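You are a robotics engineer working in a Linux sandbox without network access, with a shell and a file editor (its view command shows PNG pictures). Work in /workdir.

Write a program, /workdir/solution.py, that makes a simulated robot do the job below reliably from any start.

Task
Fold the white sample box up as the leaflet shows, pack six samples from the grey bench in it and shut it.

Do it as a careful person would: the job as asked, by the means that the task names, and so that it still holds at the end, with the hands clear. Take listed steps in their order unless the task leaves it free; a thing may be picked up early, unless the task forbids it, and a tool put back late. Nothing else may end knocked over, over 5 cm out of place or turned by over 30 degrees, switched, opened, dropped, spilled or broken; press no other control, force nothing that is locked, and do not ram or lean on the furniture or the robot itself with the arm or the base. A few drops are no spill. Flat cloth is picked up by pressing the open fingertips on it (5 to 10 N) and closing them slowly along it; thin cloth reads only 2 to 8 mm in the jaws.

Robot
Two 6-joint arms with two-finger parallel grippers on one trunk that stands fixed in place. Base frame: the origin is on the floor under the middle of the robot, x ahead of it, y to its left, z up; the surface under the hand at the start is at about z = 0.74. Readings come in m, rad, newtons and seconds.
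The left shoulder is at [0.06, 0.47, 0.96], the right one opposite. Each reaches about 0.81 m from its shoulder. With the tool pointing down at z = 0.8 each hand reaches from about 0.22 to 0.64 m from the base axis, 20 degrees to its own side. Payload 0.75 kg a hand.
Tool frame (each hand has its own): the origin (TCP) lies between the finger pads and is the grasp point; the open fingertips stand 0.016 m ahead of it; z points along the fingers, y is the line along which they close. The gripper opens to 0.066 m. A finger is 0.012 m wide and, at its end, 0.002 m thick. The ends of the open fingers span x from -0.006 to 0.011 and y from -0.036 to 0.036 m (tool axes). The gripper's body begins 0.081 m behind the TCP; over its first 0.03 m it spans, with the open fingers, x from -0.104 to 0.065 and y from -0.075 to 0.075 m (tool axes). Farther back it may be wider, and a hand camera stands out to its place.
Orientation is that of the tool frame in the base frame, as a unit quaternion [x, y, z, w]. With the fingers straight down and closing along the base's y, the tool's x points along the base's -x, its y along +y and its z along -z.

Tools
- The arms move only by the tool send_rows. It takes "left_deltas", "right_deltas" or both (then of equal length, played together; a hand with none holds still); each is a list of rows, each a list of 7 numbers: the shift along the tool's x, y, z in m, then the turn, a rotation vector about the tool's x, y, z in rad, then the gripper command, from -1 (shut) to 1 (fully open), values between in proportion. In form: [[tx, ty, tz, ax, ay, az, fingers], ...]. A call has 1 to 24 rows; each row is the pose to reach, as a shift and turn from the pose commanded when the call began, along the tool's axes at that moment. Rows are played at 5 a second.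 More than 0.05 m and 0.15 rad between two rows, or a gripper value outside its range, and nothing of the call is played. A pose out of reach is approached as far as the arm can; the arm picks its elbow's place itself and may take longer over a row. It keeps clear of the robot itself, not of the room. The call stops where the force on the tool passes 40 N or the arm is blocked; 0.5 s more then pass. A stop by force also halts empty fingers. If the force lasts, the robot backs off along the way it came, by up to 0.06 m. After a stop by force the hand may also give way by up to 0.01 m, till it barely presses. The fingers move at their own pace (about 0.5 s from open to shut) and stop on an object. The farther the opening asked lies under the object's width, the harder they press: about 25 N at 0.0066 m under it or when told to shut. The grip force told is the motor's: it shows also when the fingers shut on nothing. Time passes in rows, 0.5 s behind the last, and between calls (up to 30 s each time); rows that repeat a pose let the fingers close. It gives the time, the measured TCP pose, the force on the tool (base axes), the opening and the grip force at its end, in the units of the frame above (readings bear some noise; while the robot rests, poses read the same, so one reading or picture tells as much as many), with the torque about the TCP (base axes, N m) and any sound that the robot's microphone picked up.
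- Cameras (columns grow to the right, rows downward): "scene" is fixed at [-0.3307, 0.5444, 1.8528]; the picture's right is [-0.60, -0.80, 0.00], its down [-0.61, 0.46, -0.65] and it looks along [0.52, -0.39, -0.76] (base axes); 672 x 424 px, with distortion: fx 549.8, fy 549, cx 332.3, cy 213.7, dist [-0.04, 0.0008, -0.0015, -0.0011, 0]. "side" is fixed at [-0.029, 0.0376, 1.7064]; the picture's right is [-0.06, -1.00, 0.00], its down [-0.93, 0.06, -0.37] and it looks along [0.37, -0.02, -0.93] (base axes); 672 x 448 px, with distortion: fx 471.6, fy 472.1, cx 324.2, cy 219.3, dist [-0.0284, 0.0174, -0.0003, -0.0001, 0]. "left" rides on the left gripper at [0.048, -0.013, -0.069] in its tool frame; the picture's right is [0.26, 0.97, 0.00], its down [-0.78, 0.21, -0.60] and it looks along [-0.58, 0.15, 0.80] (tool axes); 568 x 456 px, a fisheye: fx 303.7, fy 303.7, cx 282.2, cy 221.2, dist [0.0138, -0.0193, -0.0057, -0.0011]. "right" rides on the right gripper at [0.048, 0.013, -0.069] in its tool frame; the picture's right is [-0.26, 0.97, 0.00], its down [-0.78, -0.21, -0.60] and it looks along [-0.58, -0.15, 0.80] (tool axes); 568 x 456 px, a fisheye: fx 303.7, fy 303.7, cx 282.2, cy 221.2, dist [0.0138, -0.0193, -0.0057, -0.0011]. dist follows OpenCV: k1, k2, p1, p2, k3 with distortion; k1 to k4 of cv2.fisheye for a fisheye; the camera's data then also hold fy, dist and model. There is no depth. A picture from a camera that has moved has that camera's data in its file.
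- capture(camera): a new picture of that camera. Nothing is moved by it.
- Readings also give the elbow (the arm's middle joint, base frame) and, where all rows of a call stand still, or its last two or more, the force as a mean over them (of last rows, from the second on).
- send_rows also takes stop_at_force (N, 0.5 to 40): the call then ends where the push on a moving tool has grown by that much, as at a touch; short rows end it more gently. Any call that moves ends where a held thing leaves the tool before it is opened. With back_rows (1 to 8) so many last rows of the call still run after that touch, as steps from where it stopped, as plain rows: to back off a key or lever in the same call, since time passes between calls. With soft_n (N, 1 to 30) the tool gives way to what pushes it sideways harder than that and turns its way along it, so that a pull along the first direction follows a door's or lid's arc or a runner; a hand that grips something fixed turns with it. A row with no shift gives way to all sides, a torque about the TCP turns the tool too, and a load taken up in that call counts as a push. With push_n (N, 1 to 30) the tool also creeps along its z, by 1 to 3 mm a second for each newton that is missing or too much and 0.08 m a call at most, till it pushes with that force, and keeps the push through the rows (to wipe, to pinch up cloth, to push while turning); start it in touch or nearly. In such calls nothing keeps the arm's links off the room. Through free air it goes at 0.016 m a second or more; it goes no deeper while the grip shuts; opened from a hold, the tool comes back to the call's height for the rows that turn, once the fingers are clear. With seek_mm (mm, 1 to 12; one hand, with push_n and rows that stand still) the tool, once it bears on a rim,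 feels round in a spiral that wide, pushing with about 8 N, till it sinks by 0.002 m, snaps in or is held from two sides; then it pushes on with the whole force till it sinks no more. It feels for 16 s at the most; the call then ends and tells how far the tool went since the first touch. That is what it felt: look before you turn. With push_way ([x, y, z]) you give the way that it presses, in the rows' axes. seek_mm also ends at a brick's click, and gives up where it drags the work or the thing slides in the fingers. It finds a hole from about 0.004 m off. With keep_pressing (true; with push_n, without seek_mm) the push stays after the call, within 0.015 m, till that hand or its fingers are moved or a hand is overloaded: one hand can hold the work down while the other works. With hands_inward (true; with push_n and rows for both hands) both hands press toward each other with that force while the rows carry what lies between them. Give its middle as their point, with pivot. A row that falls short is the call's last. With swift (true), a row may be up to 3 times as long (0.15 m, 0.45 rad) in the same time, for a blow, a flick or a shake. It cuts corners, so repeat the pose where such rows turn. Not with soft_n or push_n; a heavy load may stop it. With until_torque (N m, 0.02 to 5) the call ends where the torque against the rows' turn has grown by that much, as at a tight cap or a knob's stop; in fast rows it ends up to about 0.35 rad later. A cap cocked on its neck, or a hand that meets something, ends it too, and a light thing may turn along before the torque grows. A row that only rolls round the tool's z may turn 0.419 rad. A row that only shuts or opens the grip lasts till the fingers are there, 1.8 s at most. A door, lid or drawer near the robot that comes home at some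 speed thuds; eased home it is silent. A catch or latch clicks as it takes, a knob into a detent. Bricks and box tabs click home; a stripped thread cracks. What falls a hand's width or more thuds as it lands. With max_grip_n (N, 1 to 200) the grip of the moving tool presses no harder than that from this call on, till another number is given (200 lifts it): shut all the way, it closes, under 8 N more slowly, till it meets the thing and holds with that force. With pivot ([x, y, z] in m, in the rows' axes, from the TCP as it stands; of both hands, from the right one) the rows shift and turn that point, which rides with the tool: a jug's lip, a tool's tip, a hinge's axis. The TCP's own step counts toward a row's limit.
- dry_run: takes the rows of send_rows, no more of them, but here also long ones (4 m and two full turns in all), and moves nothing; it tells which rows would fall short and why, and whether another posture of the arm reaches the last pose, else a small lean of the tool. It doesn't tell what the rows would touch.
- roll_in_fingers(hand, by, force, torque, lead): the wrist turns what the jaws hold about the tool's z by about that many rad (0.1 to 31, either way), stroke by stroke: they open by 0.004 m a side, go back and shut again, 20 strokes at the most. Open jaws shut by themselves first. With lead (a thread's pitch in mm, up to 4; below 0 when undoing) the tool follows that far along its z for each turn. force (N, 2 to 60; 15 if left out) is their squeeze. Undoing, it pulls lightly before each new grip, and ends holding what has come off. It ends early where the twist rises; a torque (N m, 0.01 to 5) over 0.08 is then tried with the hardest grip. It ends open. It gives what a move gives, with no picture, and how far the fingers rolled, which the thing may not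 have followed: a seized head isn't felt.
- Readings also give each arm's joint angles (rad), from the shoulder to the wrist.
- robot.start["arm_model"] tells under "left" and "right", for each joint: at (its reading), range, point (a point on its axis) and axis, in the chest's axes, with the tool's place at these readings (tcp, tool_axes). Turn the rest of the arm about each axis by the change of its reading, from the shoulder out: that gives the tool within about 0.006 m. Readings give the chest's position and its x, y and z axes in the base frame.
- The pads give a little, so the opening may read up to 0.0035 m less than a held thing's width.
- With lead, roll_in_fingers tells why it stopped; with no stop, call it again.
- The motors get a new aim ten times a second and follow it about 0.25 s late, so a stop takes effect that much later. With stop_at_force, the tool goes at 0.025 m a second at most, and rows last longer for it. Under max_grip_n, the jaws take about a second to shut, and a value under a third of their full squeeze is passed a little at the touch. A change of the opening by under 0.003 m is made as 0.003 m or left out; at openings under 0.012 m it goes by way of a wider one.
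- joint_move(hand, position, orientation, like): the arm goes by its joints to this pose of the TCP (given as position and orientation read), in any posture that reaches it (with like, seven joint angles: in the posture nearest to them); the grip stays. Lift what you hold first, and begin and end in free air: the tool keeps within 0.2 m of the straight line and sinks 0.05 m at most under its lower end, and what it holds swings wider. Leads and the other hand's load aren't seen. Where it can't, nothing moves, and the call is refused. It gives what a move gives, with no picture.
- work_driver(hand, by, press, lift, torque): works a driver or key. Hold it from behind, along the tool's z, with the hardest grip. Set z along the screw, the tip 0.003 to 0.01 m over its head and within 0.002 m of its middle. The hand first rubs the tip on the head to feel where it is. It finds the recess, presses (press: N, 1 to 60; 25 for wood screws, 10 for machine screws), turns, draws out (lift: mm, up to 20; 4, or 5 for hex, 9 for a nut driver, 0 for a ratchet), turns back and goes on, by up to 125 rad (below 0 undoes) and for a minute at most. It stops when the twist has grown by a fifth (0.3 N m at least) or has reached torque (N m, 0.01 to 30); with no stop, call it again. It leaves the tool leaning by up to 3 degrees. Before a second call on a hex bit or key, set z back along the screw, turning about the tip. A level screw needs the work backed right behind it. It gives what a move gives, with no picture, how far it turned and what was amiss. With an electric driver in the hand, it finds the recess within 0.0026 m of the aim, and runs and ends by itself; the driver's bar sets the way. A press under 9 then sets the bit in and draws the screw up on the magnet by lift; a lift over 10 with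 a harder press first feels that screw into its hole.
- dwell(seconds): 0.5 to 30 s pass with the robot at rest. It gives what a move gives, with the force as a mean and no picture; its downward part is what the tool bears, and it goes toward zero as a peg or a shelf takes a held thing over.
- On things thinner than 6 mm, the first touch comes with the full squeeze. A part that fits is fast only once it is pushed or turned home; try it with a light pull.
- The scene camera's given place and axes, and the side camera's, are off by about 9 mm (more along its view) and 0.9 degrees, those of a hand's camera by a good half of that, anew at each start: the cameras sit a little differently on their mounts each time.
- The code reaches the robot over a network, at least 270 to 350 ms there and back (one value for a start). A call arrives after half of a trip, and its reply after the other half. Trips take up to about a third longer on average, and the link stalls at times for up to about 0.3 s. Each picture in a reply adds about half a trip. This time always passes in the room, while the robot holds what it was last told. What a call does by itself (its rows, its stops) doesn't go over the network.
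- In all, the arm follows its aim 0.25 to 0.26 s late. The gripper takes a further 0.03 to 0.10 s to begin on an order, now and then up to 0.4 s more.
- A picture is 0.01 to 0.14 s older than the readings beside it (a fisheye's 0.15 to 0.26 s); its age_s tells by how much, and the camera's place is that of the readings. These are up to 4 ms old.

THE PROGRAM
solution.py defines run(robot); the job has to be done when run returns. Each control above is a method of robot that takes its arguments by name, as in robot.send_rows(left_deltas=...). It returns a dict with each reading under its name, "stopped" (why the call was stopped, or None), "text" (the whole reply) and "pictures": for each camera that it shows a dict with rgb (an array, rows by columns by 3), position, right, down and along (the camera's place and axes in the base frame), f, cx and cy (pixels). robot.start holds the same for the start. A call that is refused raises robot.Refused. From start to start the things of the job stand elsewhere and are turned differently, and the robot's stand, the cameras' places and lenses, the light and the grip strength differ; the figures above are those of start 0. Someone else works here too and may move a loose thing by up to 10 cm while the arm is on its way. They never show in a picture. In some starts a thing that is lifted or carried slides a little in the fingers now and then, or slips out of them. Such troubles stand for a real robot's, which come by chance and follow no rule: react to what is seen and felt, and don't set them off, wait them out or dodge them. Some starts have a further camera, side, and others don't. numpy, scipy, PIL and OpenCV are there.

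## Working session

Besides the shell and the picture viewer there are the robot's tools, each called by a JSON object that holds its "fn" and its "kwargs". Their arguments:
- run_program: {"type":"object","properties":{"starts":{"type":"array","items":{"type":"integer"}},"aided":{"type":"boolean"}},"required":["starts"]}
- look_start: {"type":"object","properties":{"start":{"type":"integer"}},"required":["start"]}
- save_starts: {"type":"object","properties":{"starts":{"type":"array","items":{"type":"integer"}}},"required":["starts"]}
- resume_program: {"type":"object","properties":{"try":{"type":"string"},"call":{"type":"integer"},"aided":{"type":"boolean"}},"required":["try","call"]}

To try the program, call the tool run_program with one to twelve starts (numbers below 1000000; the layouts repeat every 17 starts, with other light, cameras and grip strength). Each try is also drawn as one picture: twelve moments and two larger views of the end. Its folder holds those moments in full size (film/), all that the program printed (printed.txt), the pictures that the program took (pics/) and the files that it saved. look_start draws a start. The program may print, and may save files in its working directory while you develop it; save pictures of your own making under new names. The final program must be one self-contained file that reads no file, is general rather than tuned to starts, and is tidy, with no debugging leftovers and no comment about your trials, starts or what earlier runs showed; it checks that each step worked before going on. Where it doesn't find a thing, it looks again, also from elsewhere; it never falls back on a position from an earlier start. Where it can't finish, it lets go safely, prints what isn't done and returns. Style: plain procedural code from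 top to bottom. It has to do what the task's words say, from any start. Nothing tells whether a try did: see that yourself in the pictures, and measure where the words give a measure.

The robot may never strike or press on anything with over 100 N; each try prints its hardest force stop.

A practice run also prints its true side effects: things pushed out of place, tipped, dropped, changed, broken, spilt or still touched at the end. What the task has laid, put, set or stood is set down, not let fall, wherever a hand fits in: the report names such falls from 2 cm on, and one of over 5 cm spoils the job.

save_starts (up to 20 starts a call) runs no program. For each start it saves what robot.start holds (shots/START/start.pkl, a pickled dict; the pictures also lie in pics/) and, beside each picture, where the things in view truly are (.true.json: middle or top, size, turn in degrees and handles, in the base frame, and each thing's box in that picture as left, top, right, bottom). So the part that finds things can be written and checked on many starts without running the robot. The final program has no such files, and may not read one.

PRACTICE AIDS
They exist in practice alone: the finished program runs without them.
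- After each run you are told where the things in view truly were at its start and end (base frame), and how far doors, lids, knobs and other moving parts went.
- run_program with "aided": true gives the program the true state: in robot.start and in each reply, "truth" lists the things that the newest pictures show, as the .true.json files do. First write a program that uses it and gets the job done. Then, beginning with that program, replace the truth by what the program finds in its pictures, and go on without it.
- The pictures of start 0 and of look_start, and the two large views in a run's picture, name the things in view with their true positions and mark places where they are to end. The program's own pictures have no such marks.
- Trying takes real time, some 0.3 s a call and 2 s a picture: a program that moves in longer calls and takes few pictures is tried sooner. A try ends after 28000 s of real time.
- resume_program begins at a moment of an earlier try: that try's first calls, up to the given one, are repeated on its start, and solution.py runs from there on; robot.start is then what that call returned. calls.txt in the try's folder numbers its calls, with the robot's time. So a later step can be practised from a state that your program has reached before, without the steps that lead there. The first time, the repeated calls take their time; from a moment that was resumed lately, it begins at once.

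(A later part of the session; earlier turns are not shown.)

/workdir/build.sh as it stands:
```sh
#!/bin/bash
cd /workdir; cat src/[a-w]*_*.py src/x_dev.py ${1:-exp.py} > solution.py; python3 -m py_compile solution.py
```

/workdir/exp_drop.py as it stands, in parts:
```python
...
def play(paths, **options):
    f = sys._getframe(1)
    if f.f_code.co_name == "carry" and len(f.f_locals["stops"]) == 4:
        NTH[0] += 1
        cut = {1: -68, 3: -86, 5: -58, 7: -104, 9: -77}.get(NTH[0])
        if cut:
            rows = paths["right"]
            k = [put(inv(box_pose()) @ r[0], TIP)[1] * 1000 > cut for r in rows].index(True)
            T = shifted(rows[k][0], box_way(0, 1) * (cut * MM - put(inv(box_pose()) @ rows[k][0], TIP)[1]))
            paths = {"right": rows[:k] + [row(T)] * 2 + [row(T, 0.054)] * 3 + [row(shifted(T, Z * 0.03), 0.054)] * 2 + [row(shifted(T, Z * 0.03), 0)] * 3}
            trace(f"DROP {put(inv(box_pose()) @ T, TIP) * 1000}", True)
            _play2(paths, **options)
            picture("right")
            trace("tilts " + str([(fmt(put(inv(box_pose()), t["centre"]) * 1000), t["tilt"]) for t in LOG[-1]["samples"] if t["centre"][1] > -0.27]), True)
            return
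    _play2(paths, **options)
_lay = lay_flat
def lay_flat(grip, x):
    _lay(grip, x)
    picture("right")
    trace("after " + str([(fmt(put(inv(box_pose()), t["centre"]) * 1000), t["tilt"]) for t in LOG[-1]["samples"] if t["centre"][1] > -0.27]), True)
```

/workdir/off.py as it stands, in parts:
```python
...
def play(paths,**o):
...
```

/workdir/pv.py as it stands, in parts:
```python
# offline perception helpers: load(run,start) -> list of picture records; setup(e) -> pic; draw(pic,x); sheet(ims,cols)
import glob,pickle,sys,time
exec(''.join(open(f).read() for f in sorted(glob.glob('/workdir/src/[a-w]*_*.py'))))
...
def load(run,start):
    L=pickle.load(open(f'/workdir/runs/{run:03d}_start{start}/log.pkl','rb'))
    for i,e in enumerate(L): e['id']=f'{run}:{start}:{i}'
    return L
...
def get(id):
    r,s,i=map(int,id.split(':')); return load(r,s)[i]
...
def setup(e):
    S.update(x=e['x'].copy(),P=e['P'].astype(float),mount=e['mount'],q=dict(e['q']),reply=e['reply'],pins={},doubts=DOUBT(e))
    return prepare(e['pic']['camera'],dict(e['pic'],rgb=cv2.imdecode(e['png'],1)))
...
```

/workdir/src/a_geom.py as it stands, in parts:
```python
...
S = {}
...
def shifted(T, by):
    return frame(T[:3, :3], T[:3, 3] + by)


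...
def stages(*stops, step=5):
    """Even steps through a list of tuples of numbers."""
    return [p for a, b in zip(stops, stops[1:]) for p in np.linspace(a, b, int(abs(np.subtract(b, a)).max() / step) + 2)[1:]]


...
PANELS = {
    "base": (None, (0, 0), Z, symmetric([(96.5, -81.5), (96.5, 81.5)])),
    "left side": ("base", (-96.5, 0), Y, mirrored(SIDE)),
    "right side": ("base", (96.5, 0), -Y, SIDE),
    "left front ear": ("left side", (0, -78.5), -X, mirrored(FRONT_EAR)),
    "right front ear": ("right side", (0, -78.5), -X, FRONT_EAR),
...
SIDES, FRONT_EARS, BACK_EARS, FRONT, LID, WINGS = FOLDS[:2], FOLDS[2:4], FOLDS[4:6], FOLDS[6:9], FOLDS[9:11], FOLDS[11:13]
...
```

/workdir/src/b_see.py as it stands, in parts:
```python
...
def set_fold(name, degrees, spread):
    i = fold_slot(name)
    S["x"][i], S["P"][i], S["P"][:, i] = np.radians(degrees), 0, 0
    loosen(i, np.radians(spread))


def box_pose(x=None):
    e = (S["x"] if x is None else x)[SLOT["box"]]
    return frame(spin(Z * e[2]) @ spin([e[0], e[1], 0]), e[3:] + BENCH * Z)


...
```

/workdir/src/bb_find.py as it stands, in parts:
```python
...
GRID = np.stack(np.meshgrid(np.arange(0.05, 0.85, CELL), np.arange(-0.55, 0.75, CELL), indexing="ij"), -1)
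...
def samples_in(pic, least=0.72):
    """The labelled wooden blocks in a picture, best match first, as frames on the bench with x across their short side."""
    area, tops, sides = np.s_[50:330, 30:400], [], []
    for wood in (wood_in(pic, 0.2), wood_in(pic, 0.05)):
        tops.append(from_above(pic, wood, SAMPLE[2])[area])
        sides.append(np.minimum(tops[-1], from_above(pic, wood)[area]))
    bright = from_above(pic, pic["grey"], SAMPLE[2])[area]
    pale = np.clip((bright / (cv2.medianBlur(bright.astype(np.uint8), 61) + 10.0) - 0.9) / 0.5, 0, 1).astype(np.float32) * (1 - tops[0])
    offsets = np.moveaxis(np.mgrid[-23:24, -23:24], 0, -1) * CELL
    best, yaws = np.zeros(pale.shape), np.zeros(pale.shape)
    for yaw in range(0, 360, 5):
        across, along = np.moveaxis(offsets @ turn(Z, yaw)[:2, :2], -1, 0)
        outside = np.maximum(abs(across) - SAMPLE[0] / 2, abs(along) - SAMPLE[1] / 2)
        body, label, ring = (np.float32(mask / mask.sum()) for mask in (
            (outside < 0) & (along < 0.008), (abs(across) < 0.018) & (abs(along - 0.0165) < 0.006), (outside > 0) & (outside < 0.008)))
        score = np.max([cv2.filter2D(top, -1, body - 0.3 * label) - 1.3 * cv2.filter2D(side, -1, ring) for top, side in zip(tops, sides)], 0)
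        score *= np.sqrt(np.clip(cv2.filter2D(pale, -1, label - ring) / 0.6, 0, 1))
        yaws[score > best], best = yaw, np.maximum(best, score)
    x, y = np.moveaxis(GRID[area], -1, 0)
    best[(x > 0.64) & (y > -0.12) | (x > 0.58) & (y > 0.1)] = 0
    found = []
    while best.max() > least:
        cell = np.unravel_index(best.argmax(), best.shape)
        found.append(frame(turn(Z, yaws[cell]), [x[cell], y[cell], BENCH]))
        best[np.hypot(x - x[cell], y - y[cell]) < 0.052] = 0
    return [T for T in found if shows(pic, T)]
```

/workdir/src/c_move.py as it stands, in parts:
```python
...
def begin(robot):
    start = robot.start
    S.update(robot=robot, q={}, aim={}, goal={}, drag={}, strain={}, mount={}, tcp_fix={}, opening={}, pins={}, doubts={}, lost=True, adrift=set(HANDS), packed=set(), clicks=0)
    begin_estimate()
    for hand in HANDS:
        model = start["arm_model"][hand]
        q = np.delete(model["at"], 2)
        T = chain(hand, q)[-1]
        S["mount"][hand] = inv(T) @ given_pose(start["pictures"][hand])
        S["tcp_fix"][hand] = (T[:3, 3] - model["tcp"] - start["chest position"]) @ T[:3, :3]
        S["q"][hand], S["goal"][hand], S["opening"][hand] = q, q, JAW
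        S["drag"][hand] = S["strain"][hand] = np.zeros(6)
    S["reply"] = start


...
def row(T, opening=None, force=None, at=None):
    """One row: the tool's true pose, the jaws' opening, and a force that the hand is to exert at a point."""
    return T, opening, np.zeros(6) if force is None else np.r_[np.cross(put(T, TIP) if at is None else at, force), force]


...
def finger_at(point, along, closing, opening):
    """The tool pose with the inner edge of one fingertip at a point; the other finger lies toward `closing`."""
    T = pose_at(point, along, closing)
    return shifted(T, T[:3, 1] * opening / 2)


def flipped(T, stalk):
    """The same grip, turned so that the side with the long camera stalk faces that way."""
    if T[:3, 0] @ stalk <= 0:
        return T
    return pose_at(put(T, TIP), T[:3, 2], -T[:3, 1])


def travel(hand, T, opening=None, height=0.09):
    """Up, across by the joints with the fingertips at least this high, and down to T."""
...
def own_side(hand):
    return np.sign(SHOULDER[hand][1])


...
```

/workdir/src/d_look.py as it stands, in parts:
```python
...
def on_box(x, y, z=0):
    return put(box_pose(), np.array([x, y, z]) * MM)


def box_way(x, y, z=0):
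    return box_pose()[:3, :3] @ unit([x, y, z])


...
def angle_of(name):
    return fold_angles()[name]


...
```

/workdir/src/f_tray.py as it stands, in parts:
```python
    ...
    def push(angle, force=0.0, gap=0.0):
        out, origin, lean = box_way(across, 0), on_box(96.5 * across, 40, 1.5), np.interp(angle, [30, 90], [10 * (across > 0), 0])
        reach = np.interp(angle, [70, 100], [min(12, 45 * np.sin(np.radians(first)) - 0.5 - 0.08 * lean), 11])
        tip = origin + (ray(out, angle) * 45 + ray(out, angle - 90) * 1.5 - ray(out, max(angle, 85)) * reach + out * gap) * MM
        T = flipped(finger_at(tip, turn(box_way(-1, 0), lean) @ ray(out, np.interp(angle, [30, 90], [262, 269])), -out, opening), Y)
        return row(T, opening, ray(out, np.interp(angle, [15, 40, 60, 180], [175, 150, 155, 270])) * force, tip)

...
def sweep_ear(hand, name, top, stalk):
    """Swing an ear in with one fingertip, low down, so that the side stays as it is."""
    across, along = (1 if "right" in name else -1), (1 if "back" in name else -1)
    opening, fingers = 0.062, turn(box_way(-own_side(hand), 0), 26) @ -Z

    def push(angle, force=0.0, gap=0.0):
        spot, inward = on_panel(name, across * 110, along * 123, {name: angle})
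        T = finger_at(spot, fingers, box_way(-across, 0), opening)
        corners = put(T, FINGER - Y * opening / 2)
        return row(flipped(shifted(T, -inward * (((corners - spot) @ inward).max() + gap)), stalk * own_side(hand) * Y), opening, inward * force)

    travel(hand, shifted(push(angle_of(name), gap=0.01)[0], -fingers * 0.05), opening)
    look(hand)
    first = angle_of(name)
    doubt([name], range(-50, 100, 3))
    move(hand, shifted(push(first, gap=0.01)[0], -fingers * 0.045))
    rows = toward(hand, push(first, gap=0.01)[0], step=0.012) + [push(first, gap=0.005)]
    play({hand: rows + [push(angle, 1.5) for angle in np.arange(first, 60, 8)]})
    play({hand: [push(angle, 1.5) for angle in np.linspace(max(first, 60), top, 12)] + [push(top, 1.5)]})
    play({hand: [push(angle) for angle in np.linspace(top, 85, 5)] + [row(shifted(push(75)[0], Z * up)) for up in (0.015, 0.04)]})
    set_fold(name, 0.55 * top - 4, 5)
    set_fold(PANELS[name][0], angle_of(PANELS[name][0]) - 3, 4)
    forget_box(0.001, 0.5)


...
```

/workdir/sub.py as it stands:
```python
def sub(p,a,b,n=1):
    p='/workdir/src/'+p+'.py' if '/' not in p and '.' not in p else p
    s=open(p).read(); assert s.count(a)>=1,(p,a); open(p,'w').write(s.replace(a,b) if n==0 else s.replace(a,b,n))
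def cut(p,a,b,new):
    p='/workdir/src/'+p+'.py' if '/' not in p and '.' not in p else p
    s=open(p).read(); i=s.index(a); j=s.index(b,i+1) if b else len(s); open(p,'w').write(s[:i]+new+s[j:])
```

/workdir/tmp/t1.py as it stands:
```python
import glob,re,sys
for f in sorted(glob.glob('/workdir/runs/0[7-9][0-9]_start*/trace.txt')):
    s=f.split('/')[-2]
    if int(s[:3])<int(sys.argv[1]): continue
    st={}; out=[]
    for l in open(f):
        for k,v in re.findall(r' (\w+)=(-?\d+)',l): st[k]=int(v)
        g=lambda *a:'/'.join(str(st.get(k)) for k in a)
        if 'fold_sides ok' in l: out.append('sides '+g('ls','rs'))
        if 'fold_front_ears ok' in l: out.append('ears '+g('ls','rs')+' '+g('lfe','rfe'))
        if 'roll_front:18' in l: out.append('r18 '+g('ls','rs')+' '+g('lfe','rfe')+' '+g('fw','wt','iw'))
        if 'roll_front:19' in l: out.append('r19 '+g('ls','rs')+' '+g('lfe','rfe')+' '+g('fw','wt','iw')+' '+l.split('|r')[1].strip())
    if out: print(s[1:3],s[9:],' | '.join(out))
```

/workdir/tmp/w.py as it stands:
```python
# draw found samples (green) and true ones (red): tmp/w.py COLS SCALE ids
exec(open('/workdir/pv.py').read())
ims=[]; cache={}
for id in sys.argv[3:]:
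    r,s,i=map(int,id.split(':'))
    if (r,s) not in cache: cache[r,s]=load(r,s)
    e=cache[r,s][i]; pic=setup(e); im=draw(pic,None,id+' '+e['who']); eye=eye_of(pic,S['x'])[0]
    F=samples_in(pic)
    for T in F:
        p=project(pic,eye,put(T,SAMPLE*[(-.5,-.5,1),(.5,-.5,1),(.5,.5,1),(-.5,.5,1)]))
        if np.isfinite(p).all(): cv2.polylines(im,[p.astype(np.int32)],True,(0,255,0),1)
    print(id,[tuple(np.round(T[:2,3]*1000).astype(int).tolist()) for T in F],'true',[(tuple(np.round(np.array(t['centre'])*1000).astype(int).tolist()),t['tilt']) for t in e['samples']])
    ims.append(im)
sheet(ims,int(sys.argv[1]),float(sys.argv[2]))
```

{"fn": "run_program", "kwargs": {"starts": [102,107,106], "aided": true}}

```text
start 102: the program ran to its end; ended at 1448 s after 718 calls; force stops 0; side effects: sample was let fall 4 cm into its place; picture: runs/080_start102/film.png
truly, at the start (base frame, m): white sample box middle [0.417, 0.175, 0.741], turned 29.0 degrees; sample middle [0.546, -0.045, 0.749], turned -113.0 degrees; white sample box inside top [0.416, 0.177, 0.743], turned 29.0 degrees; sample middle [0.45, -0.128, 0.749], turned -103.0 degrees; sample middle [0.358, -0.046, 0.749], turned -118.0 degrees; sample middle [0.223, -0.075, 0.749], turned -118.0 degrees; sample middle [0.362, -0.223, 0.749], turned -96.0 degrees; sample middle [0.309, -0.141, 0.749], turned -95.0 degrees; white sample box left side middle [0.313, 0.117, 0.741], turned to 0.0 degrees (shut 90.0, open 0.0); white sample box left front ear middle [0.365, 0.024, 0.741], turned to -0.0 degrees (shut 90.0, open 0.0); white sample box left back ear middle [0.262, 0.208, 0.741], turned to 0.0 degrees (shut 90.0, open 0.0); white sample box front wall middle [0.468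, 0.084, 0.741], turned to -0.0 degrees (shut 90.0, open 0.0); white sample box wall top middle [0.48, 0.062, 0.741], turned to -0.0 degrees (shut 90.0, open 0.0); white sample box back wall middle [0.366, 0.266, 0.741], turned to -0.0 degrees (shut 90.0, open 0.0); white sample box inner wall middle [0.493, 0.04, 0.741], turned to 0.0 degrees (shut 90.0, open 0.0); white sample box left lid wing middle [0.221, 0.302, 0.741], turned to 0.0 degrees (shut 90.0, open 0.0)
truly, at the end (base frame, m): white sample box middle [0.409, -0.11, 0.741], turned -8.0 degrees; sample middle [0.596, -0.373, 0.749], turned 179.0 degrees; white sample box inside top [0.409, -0.108, 0.743], turned -8.0 degrees; sample middle [0.517, -0.374, 0.749], turned 180.0 degrees; sample middle [0.334, -0.205, 0.763], turned -89.0 degrees; sample middle [0.357, -0.379, 0.749], turned -179.0 degrees; sample middle [0.363, -0.066, 0.752], turned 172.0 degrees; sample middle [0.461, -0.107, 0.752], turned 175.0 degrees; white sample box wall top middle [0.398, -0.188, 0.787], turned to 90.4 degrees (shut 90.0, open 0.0); white sample box lid flap middle [0.442, 0.136, 0.867], turned to 56.3 degrees (shut 90.0, open 0.0); white sample box front wall middle [0.398, -0.191, 0.764], turned to 89.4 degrees (shut 90.0, open 0.0); white sample box left front ear middle [0.331, -0.178, 0.764], turned to 89.6 degrees (shut 90.0, open 0.0); white sample box inner wall middle [0.398, -0.184, 0.764], turned to 88.7 degrees (shut 90.0, open 0.0); white sample box right front ear middle [0.465, -0.197, 0.764], turned to 89.6 degrees (shut 90.0, open 0.0); white sample box left lid wing middle [0.33, 0.082, 0.82], turned to 48.3 degrees (shut 90.0, open 0.0); white sample box left side middle [0.313, -0.097, 0.764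], turned to 90.0 degrees (shut 90.0, open 0.0)
truly, parts that move: white sample box left side turns from 90 (shut) to 0 (open) degrees: 0 at the start, 0 to 161.2 on the way, 90 at the end; white sample box left front ear turns from 90 (shut) to 0 (open) degrees: -0 at the start, -78.9 to 158.6 on the way, 89.6 at the end; white sample box left back ear turns from 90 (shut) to 0 (open) degrees: 0 at the start, -78.9 to 167.7 on the way, 88.4 at the end; white sample box front wall turns from 90 (shut) to 0 (open) degrees: -0 at the start, -0 to 90.6 on the way, 89.4 at the end; white sample box wall top turns from 90 (shut) to 0 (open) degrees: -0 at the start, -0 to 98.4 on the way, 90.4 at the end; white sample box back wall turns from 90 (shut) to 0 (open) degrees: -0 at the start, -1.3 to 33.5 on the way, 33.3 at the end; white sample box inner wall turns from 90 (shut) to 0 (open) degrees: 0 at the start, 0 to 110.2 on the way, 88.7 at the end; white sample box left lid wing turns from 90 (shut) to 0 (open) degrees: 0 at the start, 0 to 96.8 on the way, 48.3 at the end
792 DROP [ 55. -68.  71.]
797 tilts [('44,-38,31', 90)]
808 after [('44,1,12', 180)]
924 DROP [  0.5 -86.   71. ]
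929 tilts [('-53,-103,23', 90), ('-45,39,12', 0), ('58,13,12', 180)]
940 after [('-53,-103,23', 90), ('-45,39,12', 0), ('58,13,12', 180)]
1074 pack SETBACK I see 3 samples on the bench, not 4
Setback: I see 3 samples on the bench, not 4
1218 pack SETBACK I see 3 samples on the bench, not 4
Setback: I see 3 samples on the bench, not 4
1291 pack SETBACK I see 3 samples on the bench, not 4
Setback: I see 3 samples on the bench, not 4
1437 pack SETBACK I see 3 samples on the bench, not 4
Setback: I see 3 samples on the bench, not 4
Not done: packing the samples, shutting the lid

start 107: the program ran to its end; ended at 1137 s after 533 calls; force stops 0; side effects: timber oak was dropped, not set down; sample was let fall 5 cm into its place; picture: runs/080_start107/film.png
truly, at the start (base frame, m): white sample box middle [0.485, 0.177, 0.741], turned -28.0 degrees; sample middle [0.575, -0.146, 0.749], turned -74.0 degrees; white sample box inside top [0.486, 0.179, 0.743], turned -28.0 degrees; sample middle [0.577, -0.066, 0.749], turned -85.0 degrees; sample middle [0.363, -0.187, 0.749], turned -101.0 degrees; sample middle [0.473, -0.185, 0.749], turned -94.0 degrees; sample middle [0.48, -0.095, 0.749], turned -84.0 degrees; sample middle [0.323, -0.021, 0.749], turned -84.0 degrees; white sample box left front ear middle [0.33, 0.14, 0.741], turned to -0.0 degrees (shut 90.0, open 0.0); white sample box wall top middle [0.423, 0.063, 0.741], turned to -0.0 degrees (shut 90.0, open 0.0); white sample box inner wall middle [0.411, 0.04, 0.741], turned to 0.0 degrees (shut 90.0, open 0.0); white sample box front wall middle [0.436, 0.086, 0.741], turned to -0.0 degrees (shut 90.0, open 0.0); white sample box left side middle [0.381, 0.234,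 0.741], turned to 0.0 degrees (shut 90.0, open 0.0); white sample box right front ear middle [0.539, 0.027, 0.741], turned to -0.0 degrees (shut 90.0, open 0.0); white sample box left back ear middle [0.43, 0.325, 0.741], turned to 0.0 degrees (shut 90.0, open 0.0); white sample box right side middle [0.59, 0.121, 0.741], turned to 0.0 degrees (shut 90.0, open 0.0)
truly, at the end (base frame, m): white sample box middle [0.414, -0.114, 0.741], turned -9.0 degrees; sample middle [0.593, -0.376, 0.749], turned 179.0 degrees; white sample box inside top [0.414, -0.112, 0.743], turned -9.0 degrees; sample middle [0.512, -0.375, 0.749], turned -180.0 degrees; sample middle [0.434, -0.375, 0.749], turned -180.0 degrees; sample middle [0.353, -0.375, 0.749], turned -179.0 degrees; sample middle [0.592, -0.293, 0.749], turned 0.0 degrees; sample middle [0.464, -0.138, 0.752], turned 169.0 degrees; white sample box wall top middle [0.401, -0.192, 0.786], turned to 91.3 degrees (shut 90.0, open 0.0); white sample box front wall middle [0.4, -0.195, 0.764], turned to 89.4 degrees (shut 90.0, open 0.0); white sample box left front ear middle [0.334, -0.18, 0.764], turned to 89.6 degrees (shut 90.0, open 0.0); white sample box inner wall middle [0.402, -0.188, 0.764], turned to 87.8 degrees (shut 90.0, open 0.0); white sample box lid flap middle [0.454, 0.131, 0.867], turned to 56.2 degrees (shut 90.0, open 0.0); white sample box left lid wing middle [0.341, 0.08, 0.82], turned to 48.2 degrees (shut 90.0, open 0.0); white sample box left side middle [0.319, -0.098, 0.764], turned to 90.2 degrees (shut 90.0, open 0.0); white sample box right side middle [0.509, -0.13, 0.764], turned to 89.5 degrees (shut 90.0, open 0.0)
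truly, parts that move: white sample box left front ear turns from 90 (shut) to 0 (open) degrees: -0 at the start, -78.9 to 158.8 on the way, 89.6 at the end; white sample box wall top turns from 90 (shut) to 0 (open) degrees: -0 at the start, -0 to 98.2 on the way, 91.3 at the end; white sample box inner wall turns from 90 (shut) to 0 (open) degrees: 0 at the start, 0 to 109.7 on the way, 87.8 at the end; white sample box front wall turns from 90 (shut) to 0 (open) degrees: -0 at the start, -0 to 90.7 on the way, 89.4 at the end; white sample box left side turns from 90 (shut) to 0 (open) degrees: 0 at the start, 0 to 161.3 on the way, 90.2 at the end; white sample box right front ear turns from 90 (shut) to 0 (open) degrees: -0 at the start, -78.9 to 156.5 on the way, 89.6 at the end; white sample box left back ear turns from 90 (shut) to 0 (open) degrees: 0 at the start, -78.9 to 167.4 on the way, 88.4 at the end; white sample box right side turns from 90 (shut) to 0 (open) degrees: 0 at the start, 0 to 160.9 on the way, 89.5 at the end
824 DROP [ 55. -68.  71.]
829 tilts [('59,-13,12', 180)]
841 after [('59,-13,12', 180)]
904 pack SETBACK I see 5 samples on the bench, not 6
Setback: I see 5 samples on the bench, not 6
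978 pack SETBACK I see 5 samples on the bench, not 6
Setback: I see 5 samples on the bench, not 6
1052 pack SETBACK I see 5 samples on the bench, not 6
Setback: I see 5 samples on the bench, not 6
1126 pack SETBACK I see 5 samples on the bench, not 6
Setback: I see 5 samples on the bench, not 6
Not done: packing the samples, shutting the lid

start 106: the program ran to its end; ended at 1077 s after 513 calls; force stops 0; side effects: timber sapele was dropped, not set down; sample was let fall 6 cm into its place; picture: runs/080_start106/film.png
truly, at the start (base frame, m): white sample box middle [0.448, 0.206, 0.741], turned -3.0 degrees; sample middle [0.506, -0.023, 0.749], turned -72.0 degrees; white sample box inside top [0.449, 0.207, 0.743], turned -3.0 degrees; sample middle [0.322, -0.017, 0.749], turned -82.0 degrees; sample middle [0.257, -0.117, 0.749], turned -99.0 degrees; sample middle [0.407, -0.031, 0.749], turned -61.0 degrees; sample middle [0.53, -0.123, 0.749], turned -112.0 degrees; sample middle [0.352, -0.126, 0.749], turned -100.0 degrees; white sample box left front ear middle [0.323, 0.106, 0.741], turned to -0.0 degrees (shut 90.0, open 0.0); white sample box left side middle [0.329, 0.213, 0.741], turned to 0.0 degrees (shut 90.0, open 0.0); white sample box front wall middle [0.442, 0.101, 0.741], turned to -0.0 degrees (shut 90.0, open 0.0); white sample box wall top middle [0.441, 0.076, 0.741], turned to -0.0 degrees (shut 90.0, open 0.0); white sample box inner wall middle [0.439, 0.05, 0.741], turned to 0.0 degrees (shut 90.0, open 0.0); white sample box left back ear middle [0.336, 0.316, 0.741], turned to 0.0 degrees (shut 90.0, open 0.0); white sample box right front ear middle [0.561, 0.092, 0.741], turned to -0.0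 degrees (shut 90.0, open 0.0); white sample box back wall middle [0.455, 0.31, 0.741], turned to -0.0 degrees (shut 90.0, open 0.0)
truly, at the end (base frame, m): white sample box middle [0.407, -0.118, 0.741], turned -10.0 degrees; sample middle [0.587, -0.381, 0.749], turned 180.0 degrees; white sample box inside top [0.407, -0.116, 0.743], turned -10.0 degrees; sample middle [0.505, -0.378, 0.749], turned -178.0 degrees; sample middle [0.424, -0.378, 0.749], turned -180.0 degrees; sample middle [0.345, -0.378, 0.749], turned 179.0 degrees; sample middle [0.584, -0.302, 0.749], turned 179.0 degrees; sample middle [0.459, -0.144, 0.752], turned 168.0 degrees; white sample box wall top middle [0.394, -0.195, 0.786], turned to 90.6 degrees (shut 90.0, open 0.0); white sample box front wall middle [0.393, -0.199, 0.764], turned to 89.4 degrees (shut 90.0, open 0.0); white sample box left front ear middle [0.327, -0.184, 0.764], turned to 89.6 degrees (shut 90.0, open 0.0); white sample box inner wall middle [0.394, -0.192, 0.764], turned to 88.5 degrees (shut 90.0, open 0.0); white sample box lid flap middle [0.449, 0.125, 0.87], turned to 56.7 degrees (shut 90.0, open 0.0); white sample box right front ear middle [0.46, -0.207, 0.764], turned to 89.6 degrees (shut 90.0, open 0.0); white sample box left lid wing middle [0.335, 0.075, 0.821], turned to 48.3 degrees (shut 90.0, open 0.0); white sample box left side middle [0.312, -0.102, 0.764], turned to 90.5 degrees (shut 90.0, open 0.0)
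truly, parts that move: white sample box left front ear turns from 90 (shut) to 0 (open) degrees: -0 at the start, -78.9 to 157.5 on the way, 89.6 at the end; white sample box left side turns from 90 (shut) to 0 (open) degrees: 0 at the start, 0 to 161.2 on the way, 90.5 at the end; white sample box front wall turns from 90 (shut) to 0 (open) degrees: -0 at the start, -0 to 90.2 on the way, 89.4 at the end; white sample box wall top turns from 90 (shut) to 0 (open) degrees: -0 at the start, -0 to 97.8 on the way, 90.6 at the end; white sample box inner wall turns from 90 (shut) to 0 (open) degrees: 0 at the start, 0 to 110.5 on the way, 88.5 at the end; white sample box left back ear turns from 90 (shut) to 0 (open) degrees: 0 at the start, -78.9 to 166.5 on the way, 88.1 at the end; white sample box right front ear turns from 90 (shut) to 0 (open) degrees: -0 at the start, -78.9 to 155.7 on the way, 89.6 at the end; white sample box back wall turns from 90 (shut) to 0 (open) degrees: -0 at the start, -1.2 to 33.9 on the way, 33.9 at the end
764 DROP [ 55. -68.  71.]
768 tilts [('55,-20,12', 180)]
780 after [('55,-20,12', 180)]
843 pack SETBACK I see 5 samples on the bench, not 6
Setback: I see 5 samples on the bench, not 6
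918 pack SETBACK I see 5 samples on the bench, not 6
Setback: I see 5 samples on the bench, not 6
992 pack SETBACK I see 4 samples on the bench, not 6
Setback: I see 4 samples on the bench, not 6
1066 pack SETBACK I see 5 samples on the bench, not 6
Setback: I see 5 samples on the bench, not 6
Not done: packing the samples, shutting the lid
```

```bash
cd /workdir; python3 tmp/t1.py 80; grep -E "view:2" runs/080_start102/trace.txt | tail -3; python3 - <<'E'
exec(open('/workdir/pv.py').read())
for s in (102,107):
  L=load(80,s)
  print([(e['id'].split(':')[-1],e['who'][:7]) for e in L if e['call']>330][:44])
E
```

```text
80 102 sides 94/94 | ears 86/84 83/83 | r18 90/84 83/83 35/9/8 | r19 90/90 91/90 91/98/26 1,-64,28 lag 1,4,3 w34.3 g2 F1,2,9
80 106 sides 94/94 | ears 84/84 83/82 | r18 89/84 83/82 31/10/9 | r19 89/91 90/90 87/92/37 2,-67,27 lag 2,2,2 w35.0 g0 F-0,0,7
80 107 sides 94/94 | ears 84/84 83/82 | r18 89/84 83/82 37/9/8 | r19 89/90 91/92 90/98/27 3,-65,27 lag 3,3,2 w36.6 g1 F-3,-3,7
41 #31 look right view:2 114/121 err 2,-2,-0.6  0.3s
45 #34 look right view:2 151/160 err 2,-3,-0.6  0.1s
49 #37 look right view:2 165/170 err 2,-3,-0.5  0.1s
[('62', 'inspect'), ('63', 'bend_in'), ('64', 'inspect'), ('65', 'pack:4'), ('66', 'pick:3'), ('67', 'carry:1'), ('68', 'lay_fla'), ('69', 'pack:4'), ('70', 'find_as'), ('71', 'find_sa'), ('72', 'find_sa'), ('73', 'find_sa'), ('74', 'find_sa'), ('75', 'find_sa'), ('76', 'pick:3'), ('77', 'put_in:'), ('78', 'pack:4'), ('79', 'pick:3'), ('80', 'put_in:'), ('81', 'pack:4'), ('82', 'pick:3'), ('83', 'carry:1'), ('84', 'lay_fla'), ('85', 'pack:4'), ('86', 'find_as'), ('87', 'find_as'), ('88', 'find_sa'), ('89', 'find_sa'), ('90', 'find_sa'), ('91', 'find_sa'), ('92', 'find_sa'), ('93', 'find_sa'), ('94', 'find_sa'), ('95', 'find_sa'),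 ('96', 'find_sa'), ('97', 'pick:3'), ('98', 'pack:4'), ('99', 'find_as'), ('100', 'find_as'), ('101', 'find_sa'), ('102', 'find_sa'), ('103', 'find_sa'), ('104', 'find_sa'), ('105', 'find_sa')]
[('57', 'inspect'), ('58', 'bend_in'), ('59', 'inspect'), ('60', 'pack:4'), ('61', 'pick:3'), ('62', 'carry:1'), ('63', 'lay_fla'), ('64', 'pack:4'), ('65', 'find_as'), ('66', 'find_as'), ('67', 'find_sa'), ('68', 'find_sa'), ('69', 'find_sa'), ('70', 'find_sa'), ('71', 'find_sa'), ('72', 'find_sa'), ('73', 'find_sa'), ('74', 'find_sa'), ('75', 'find_sa'), ('76', 'find_bo'), ('77', 'find_bo'), ('78', 'pack:4'), ('79', 'find_as'), ('80', 'find_as'), ('81', 'find_sa'), ('82', 'find_sa'), ('83', 'find_sa'), ('84', 'find_sa'), ('85', 'find_sa'), ('86', 'find_sa'), ('87', 'find_sa'), ('88', 'find_sa'), ('89', 'find_sa'), ('90', 'find_bo'), ('91', 'find_bo'), ('92', 'pack:4'), ('93', 'find_as'), ('94', 'find_as'), ('95', 'find_sa'), ('96', 'find_sa'), ('97', 'find_sa'), ('98', 'find_sa'), ('99', 'find_sa'), ('100', 'find_sa')]
```

```bash
cd /workdir && python3 - <<'E'
from sub import *
sub('f_tray','''    play({hand: [push(angle) for angle in np.linspace(top, 85, 5)] + [row(shifted(push(75)[0], Z * up)) for up in (0.015, 0.04)]})
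    set_fold(name, 0.55 * top - 4, 5)
    set_fold(PANELS[name][0], angle_of(PANELS[name][0]) - 3, 4)
''','''    play({hand: [push(angle) for angle in np.linspace(top, 85, 5)] + [row(shifted(push(75)[0], Z * up)) for up in (0.015, 0.03, 0.05)]})
    if name in FRONT_EARS:
        stops = (60, 64, 0), (112, 64, 0), (112, 50, 0), (112, 35, 0), (106, 35, 0), (101, 35, 2), *[(97, 35, 4)] * 3, (102, 35, 0), (108, 35, 0), (108, 64, 0)
        play({hand: [right_side(*p) for p in stages(*stops, step=20)]})
    set_fold(name, 0.55 * top - 4, 5)
    set_fold(PANELS[name][0], 89, 3)
''')
sub('f_tray','''    travel(hand, shifted(push(angle_of(name), gap=0.01)[0], -fingers * 0.05), opening)
''','''    def right_side(x, z, force):
        T = finger_at(on_box(across * x, along * 45, z), fingers, box_way(-across, 0), opening)
        return row(flipped(T, stalk * own_side(hand) * Y), opening, box_way(-across, 0) * force)

    travel(hand, shifted(push(angle_of(name), gap=0.01)[0], -fingers * 0.05), opening)
''')
sub('f_tray','right_side(','push_side(',0)
sub('f_tray','''    """Swing an ear in with one fingertip, low down, so that the side stays as it is."""''','''    """Swing an ear in with one fingertip, low down. A side that is still free gives way under that and is pushed upright again."""''')
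sub('bb_find','''        yaws[score > best], best = yaw, np.maximum(best, score)
    x, y = np.moveaxis(GRID[area], -1, 0)
''','''        if S["tumbled"]:
            whole = np.float32((outside < 0) / (outside < 0).sum())
            score = np.maximum(score, near_box * (cv2.filter2D(tops[1], -1, whole) - cv2.filter2D(sides[1], -1, ring) - 0.1))
        yaws[score > best], best = yaw, np.maximum(best, score)
''')
sub('bb_find','''    best, yaws = np.zeros(pale.shape), np.zeros(pale.shape)
''','''    best, yaws, (x, y) = np.zeros(pale.shape), np.zeros(pale.shape), np.moveaxis(GRID[area], -1, 0)
    near_box = np.linalg.norm(GRID[area] - box_pose()[:2, 3], axis=2) < 0.18
''')
sub('bb_find','''    """The labelled wooden blocks in a picture, best match first, as frames on the bench with x across their short side."""''','''    """The labelled wooden blocks in a picture, best match first, as frames on the bench with x across their short side.

    Once a sample has tumbled at the tray, blocks near it count without a label, too."""''')
sub('c_move','packed=set(), clicks=0)','packed=set(), tumbled=False, clicks=0)')
sub('g_lid','''        lay_flat(grip, x)
''','''        S["tumbled"] = True
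        lay_flat(grip, x)
''')
sub('pv.py',"pins={},doubts","pins={},tumbled='T' in sys.argv[0] or bool(os.environ.get('TUM')),doubts")
sub('pv.py',"import glob,pickle,sys,time","import glob,pickle,sys,time,os")
E
TUM=1 python3 tmp/w.py 3 0.8 80:107:65 80:107:66 80:102:70 80:102:86 80:102:87 80:102:97 2>&1 | cut -c1-250; python3 off.py 7 fold_back_ears 2>&1 | grep -E "sweep|Setback|Error" | cut -c1-200 | head
```

```text
80:107:65 [(504, -374), (456, -138)] true [((593, -376, 749), 0), ((512, -375, 749), 0), ((434, -375, 749), 0), ((353, -375, 749), 0), ((592, -293, 749), 0), ((464, -138, 752), 180)]
80:107:66 [] true [((593, -376, 749), 0), ((512, -375, 749), 0), ((434, -375, 749), 0), ((353, -375, 749), 0), ((592, -293, 749), 0), ((464, -138, 752), 180)]
80:102:70 [(586, -298), (506, -374), (444, -118)] true [((596, -373, 749), 0), ((517, -374, 749), 0), ((435, -375, 749), 0), ((357, -379, 749), 0), ((597, -295, 749), 0), ((449, -118, 752), 180)]
80:102:86 [(504, -372), (358, -66), (456, -108)] true [((596, -373, 749), 0), ((517, -374, 749), 0), ((334, -205, 763), 90), ((357, -379, 749), 0), ((363, -66, 752), 0), ((461, -107, 752), 180)]
80:102:87 [(358, -64), (454, -102), (322, -200)] true [((596, -373, 749), 0), ((517, -374, 749), 0), ((334, -205, 763), 90), ((357, -379, 749), 0), ((363, -66, 752), 0), ((461, -107, 752), 180)]
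80:102:97 [(208, -470), (348, -380), (262, -490)] true [((596, -373, 749), 0), ((517, -374, 749), 0), ((334, -205, 763), 90), ((357, -379, 749), 0), ((363, -66, 752), 0), ((461, -107, 752), 180)]
   sweep_ear:22<fold_front_ears:4 hands 16
   sweep_ear:23<fold_front_ears:4 hands 16
   sweep_ear:22<fold_front_ears:4 hands 16
   sweep_ear:23<fold_front_ears:4 hands 16
```

View /workdir/tmp/a.png

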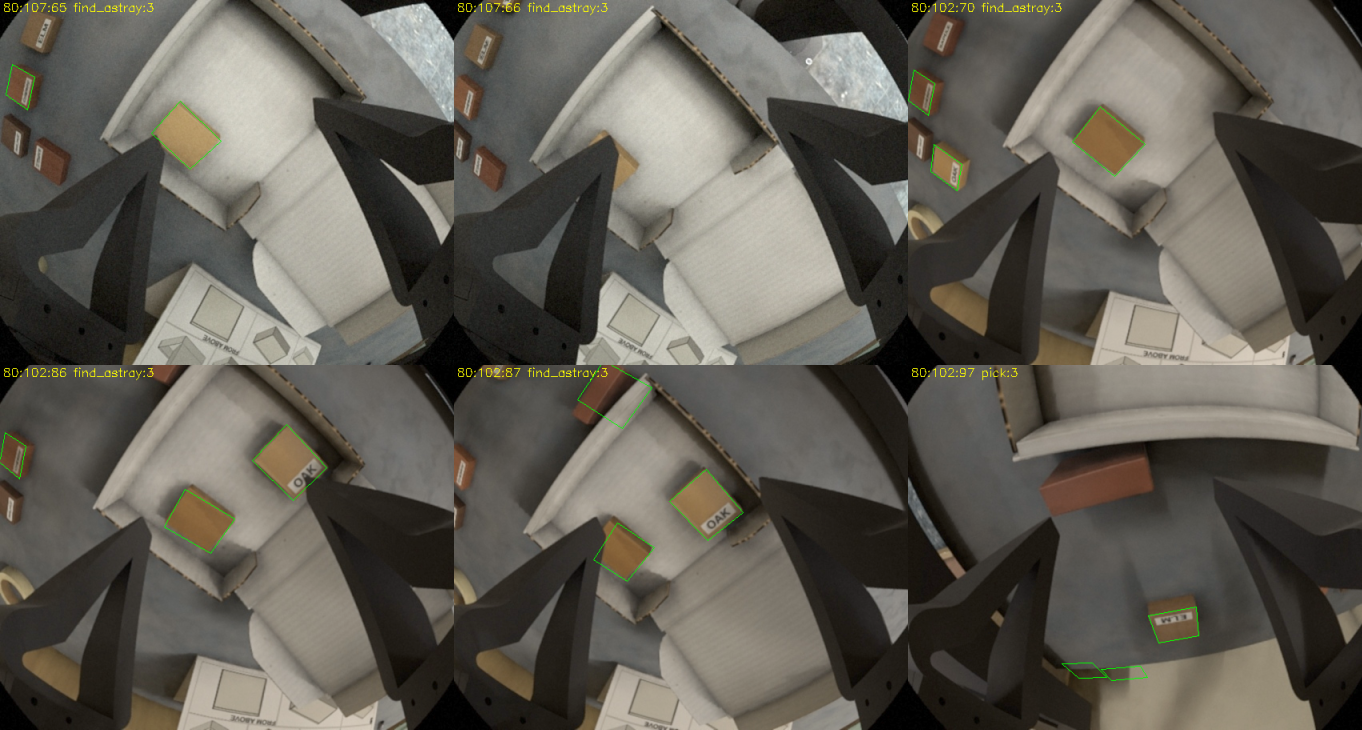

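```bash
cd /workdir && sed -i 's/{1: -68, 3: -86, 5: -58, 7: -104, 9: -77}/{1: -58, 4: -72, 7: -104}/' exp_drop.py && ./build.sh exp_drop.py
```

```text
(no output)
```

{"fn": "run_program", "kwargs": {"starts": [114,115], "aided": true}}

```text
start 114: the program ran to its end; ended at 1056 s after 499 calls; force stops 0; side effects: sample was let fall 4 cm into its place; picture: runs/081_start114/film.png
truly, at the start (base frame, m): white sample box middle [0.533, 0.207, 0.741], turned 0.0 degrees; sample middle [0.57, -0.154, 0.749], turned -97.0 degrees; white sample box inside top [0.533, 0.209, 0.743], turned 0.0 degrees; sample middle [0.592, -0.058, 0.749], turned -84.0 degrees; sample middle [0.304, -0.13, 0.749], turned -98.0 degrees; sample middle [0.471, -0.072, 0.749], turned -79.0 degrees; sample middle [0.465, -0.196, 0.749], turned -77.0 degrees; sample middle [0.368, -0.035, 0.749], turned -81.0 degrees; white sample box left front ear middle [0.414, 0.101, 0.741], turned to -0.0 degrees (shut 90.0, open 0.0); white sample box left side middle [0.414, 0.208, 0.741], turned to 0.0 degrees (shut 90.0, open 0.0); white sample box left back ear middle [0.415, 0.311, 0.741], turned to 0.0 degrees (shut 90.0, open 0.0); white sample box front wall middle [0.533, 0.103, 0.741], turned to -0.0 degrees (shut 90.0, open 0.0); white sample box wall top middle [0.533, 0.077, 0.741], turned to -0.0 degrees (shut 90.0, open 0.0); white sample box inner wall middle [0.533, 0.052, 0.741], turned to 0.0 degrees (shut 90.0, open 0.0); white sample box back wall middle [0.534, 0.312, 0.741], turned to -0.0 degrees (shut 90.0, open 0.0); white sample box left lid wing middle [0.425, 0.414, 0.741], turned to 0.0 degrees (shut 90.0, open 0.0)
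truly, at the end (base frame, m): white sample box middle [0.413, -0.118, 0.741], turned -10.0 degrees; sample middle [0.591, -0.381, 0.749], turned 178.0 degrees; white sample box inside top [0.413, -0.117, 0.743], turned -10.0 degrees; sample middle [0.512, -0.379, 0.749], turned -179.0 degrees; sample middle [0.432, -0.376, 0.749], turned 179.0 degrees; sample middle [0.351, -0.374, 0.749], turned -179.0 degrees; sample middle [0.592, -0.301, 0.749], turned 178.0 degrees; sample middle [0.45, -0.161, 0.771], turned 170.0 degrees; white sample box wall top middle [0.399, -0.196, 0.787], turned to 90.2 degrees (shut 90.0, open 0.0); white sample box front wall middle [0.398, -0.199, 0.764], turned to 89.4 degrees (shut 90.0, open 0.0); white sample box left front ear middle [0.332, -0.183, 0.764], turned to 89.6 degrees (shut 90.0, open 0.0); white sample box inner wall middle [0.399, -0.192, 0.764], turned to 88.9 degrees (shut 90.0, open 0.0); white sample box lid flap middle [0.457, 0.122, 0.872], turned to 55.8 degrees (shut 90.0, open 0.0); white sample box right front ear middle [0.466, -0.208, 0.764], turned to 89.6 degrees (shut 90.0, open 0.0); white sample box left lid wing middle [0.343, 0.075, 0.823], turned to 48.0 degrees (shut 90.0, open 0.0); white sample box left side middle [0.318, -0.101, 0.764], turned to 90.0 degrees (shut 90.0, open 0.0)
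truly, parts that move: white sample box left front ear turns from 90 (shut) to 0 (open) degrees: -0 at the start, -78.9 to 158.9 on the way, 89.6 at the end; white sample box left side turns from 90 (shut) to 0 (open) degrees: 0 at the start, 0 to 161.1 on the way, 90 at the end; white sample box left back ear turns from 90 (shut) to 0 (open) degrees: 0 at the start, -78.9 to 166.7 on the way, 88.1 at the end; white sample box front wall turns from 90 (shut) to 0 (open) degrees: -0 at the start, -0 to 90.7 on the way, 89.4 at the end; white sample box wall top turns from 90 (shut) to 0 (open) degrees: -0 at the start, -0 to 98.5 on the way, 90.2 at the end; white sample box inner wall turns from 90 (shut) to 0 (open) degrees: 0 at the start, 0 to 110 on the way, 88.9 at the end; white sample box back wall turns from 90 (shut) to 0 (open) degrees: -0 at the start, -1.3 to 34.5 on the way, 34.5 at the end; white sample box left lid wing turns from 90 (shut) to 0 (open) degrees: 0 at the start, 0 to 96.3 on the way, 48 at the end
719 DROP [ 55. -58.  71.]
724 tilts [('47,-36,31', 90)]
735 after [('47,-36,31', 90)]
804 pack SETBACK I see 5 samples on the bench, not 6
Setback: I see 5 samples on the bench, not 6
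884 pack SETBACK I see 5 samples on the bench, not 6
Setback: I see 5 samples on the bench, not 6
965 pack SETBACK I see 5 samples on the bench, not 6
Setback: I see 5 samples on the bench, not 6
1044 pack SETBACK I see 5 samples on the bench, not 6
Setback: I see 5 samples on the bench, not 6
Not done: packing the samples, shutting the lid

start 115: the program ran to its end; ended at 1231 s after 552 calls; force stops 0; side effects: none; picture: runs/081_start115/film.png
truly, at the start (base frame, m): white sample box middle [0.498, 0.181, 0.741], turned 14.0 degrees; sample middle [0.417, -0.224, 0.749], turned -72.0 degrees; white sample box inside top [0.498, 0.183, 0.743], turned 14.0 degrees; sample middle [0.524, -0.204, 0.749], turned -96.0 degrees; sample middle [0.604, -0.223, 0.749], turned -89.0 degrees; sample middle [0.404, -0.106, 0.749], turned -66.0 degrees; sample middle [0.507, -0.094, 0.749], turned -88.0 degrees; sample middle [0.586, -0.095, 0.749], turned -61.0 degrees; white sample box left side middle [0.383, 0.152, 0.741], turned to 0.0 degrees (shut 90.0, open 0.0); white sample box left front ear middle [0.409, 0.049, 0.741], turned to -0.0 degrees (shut 90.0, open 0.0); white sample box left back ear middle [0.358, 0.253, 0.741], turned to 0.0 degrees (shut 90.0, open 0.0); white sample box front wall middle [0.524, 0.08, 0.741], turned to -0.0 degrees (shut 90.0, open 0.0); white sample box wall top middle [0.53, 0.055, 0.741], turned to -0.0 degrees (shut 90.0, open 0.0); white sample box inner wall middle [0.536, 0.03, 0.741], turned to 0.0 degrees (shut 90.0, open 0.0); white sample box back wall middle [0.473, 0.282, 0.741], turned to -0.0 degrees (shut 90.0, open 0.0); white sample box left lid wing middle [0.342, 0.355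, 0.741], turned to 0.0 degrees (shut 90.0, open 0.0)
truly, at the end (base frame, m): white sample box middle [0.41, -0.127, 0.741], turned -10.0 degrees; sample middle [0.403, -0.159, 0.752], turned 168.0 degrees; white sample box inside top [0.411, -0.125, 0.743], turned -10.0 degrees; sample middle [0.351, -0.148, 0.752], turned 169.0 degrees; sample middle [0.416, -0.092, 0.752], turned 170.0 degrees; sample middle [0.363, -0.085, 0.752], turned 170.0 degrees; sample middle [0.472, -0.099, 0.752], turned 171.0 degrees; white sample box wall top middle [0.397, -0.204, 0.787], turned to 89.9 degrees (shut 90.0, open 0.0); white sample box front wall middle [0.397, -0.208, 0.764], turned to 89.3 degrees (shut 90.0, open 0.0); white sample box left front ear middle [0.33, -0.193, 0.764], turned to 89.6 degrees (shut 90.0, open 0.0); white sample box inner wall middle [0.398, -0.201, 0.764], turned to 89.2 degrees (shut 90.0, open 0.0); white sample box lid flap middle [0.399, -0.197, 0.762], turned to 88.4 degrees (shut 90.0, open 0.0); white sample box right front ear middle [0.465, -0.215, 0.764], turned to 89.6 degrees (shut 90.0, open 0.0); white sample box lid middle [0.411, -0.122, 0.783], turned to 92.0 degrees (shut 90.0, open 0.0); white sample box left lid wing middle [0.319, -0.109, 0.766], turned to 87.6 degrees (shut 90.0, open 0.0); white sample box left side middle [0.315, -0.111, 0.764], turned to 89.4 degrees (shut 90.0, open 0.0)
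truly, parts that move: white sample box left side turns from 90 (shut) to 0 (open) degrees: 0 at the start, 0 to 161.2 on the way, 89.4 at the end; white sample box left front ear turns from 90 (shut) to 0 (open) degrees: -0 at the start, -78.9 to 157.2 on the way, 89.6 at the end; white sample box left back ear turns from 90 (shut) to 0 (open) degrees: 0 at the start, -78.9 to 166.8 on the way, 90 at the end; white sample box front wall turns from 90 (shut) to 0 (open) degrees: -0 at the start, -0 to 90.2 on the way, 89.3 at the end; white sample box wall top turns from 90 (shut) to 0 (open) degrees: -0 at the start, -0 to 98.1 on the way, 89.9 at the end; white sample box inner wall turns from 90 (shut) to 0 (open) degrees: 0 at the start, 0 to 110.2 on the way, 89.2 at the end; white sample box back wall turns from 90 (shut) to 0 (open) degrees: -0 at the start, -1.3 to 90.5 on the way, 90.5 at the end; white sample box left lid wing turns from 90 (shut) to 0 (open) degrees: 0 at the start, 0 to 113.9 on the way, 87.6 at the end
803 DROP [ 55. -58.  71.]
807 tilts [('32,-38,12', 0)]
819 after [('32,-38,12', 0)]
973 DROP [ 55. -72.  71.]
978 tilts [('4,38,12', 0), ('57,-18,12', 180), ('-50,35,12', 0), ('59,41,12', 0)]
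989 after [('4,38,12', 0), ('57,-18,12', 180), ('-50,35,12', 0), ('59,41,12', 0)]
The box is folded, packed and shut.
```

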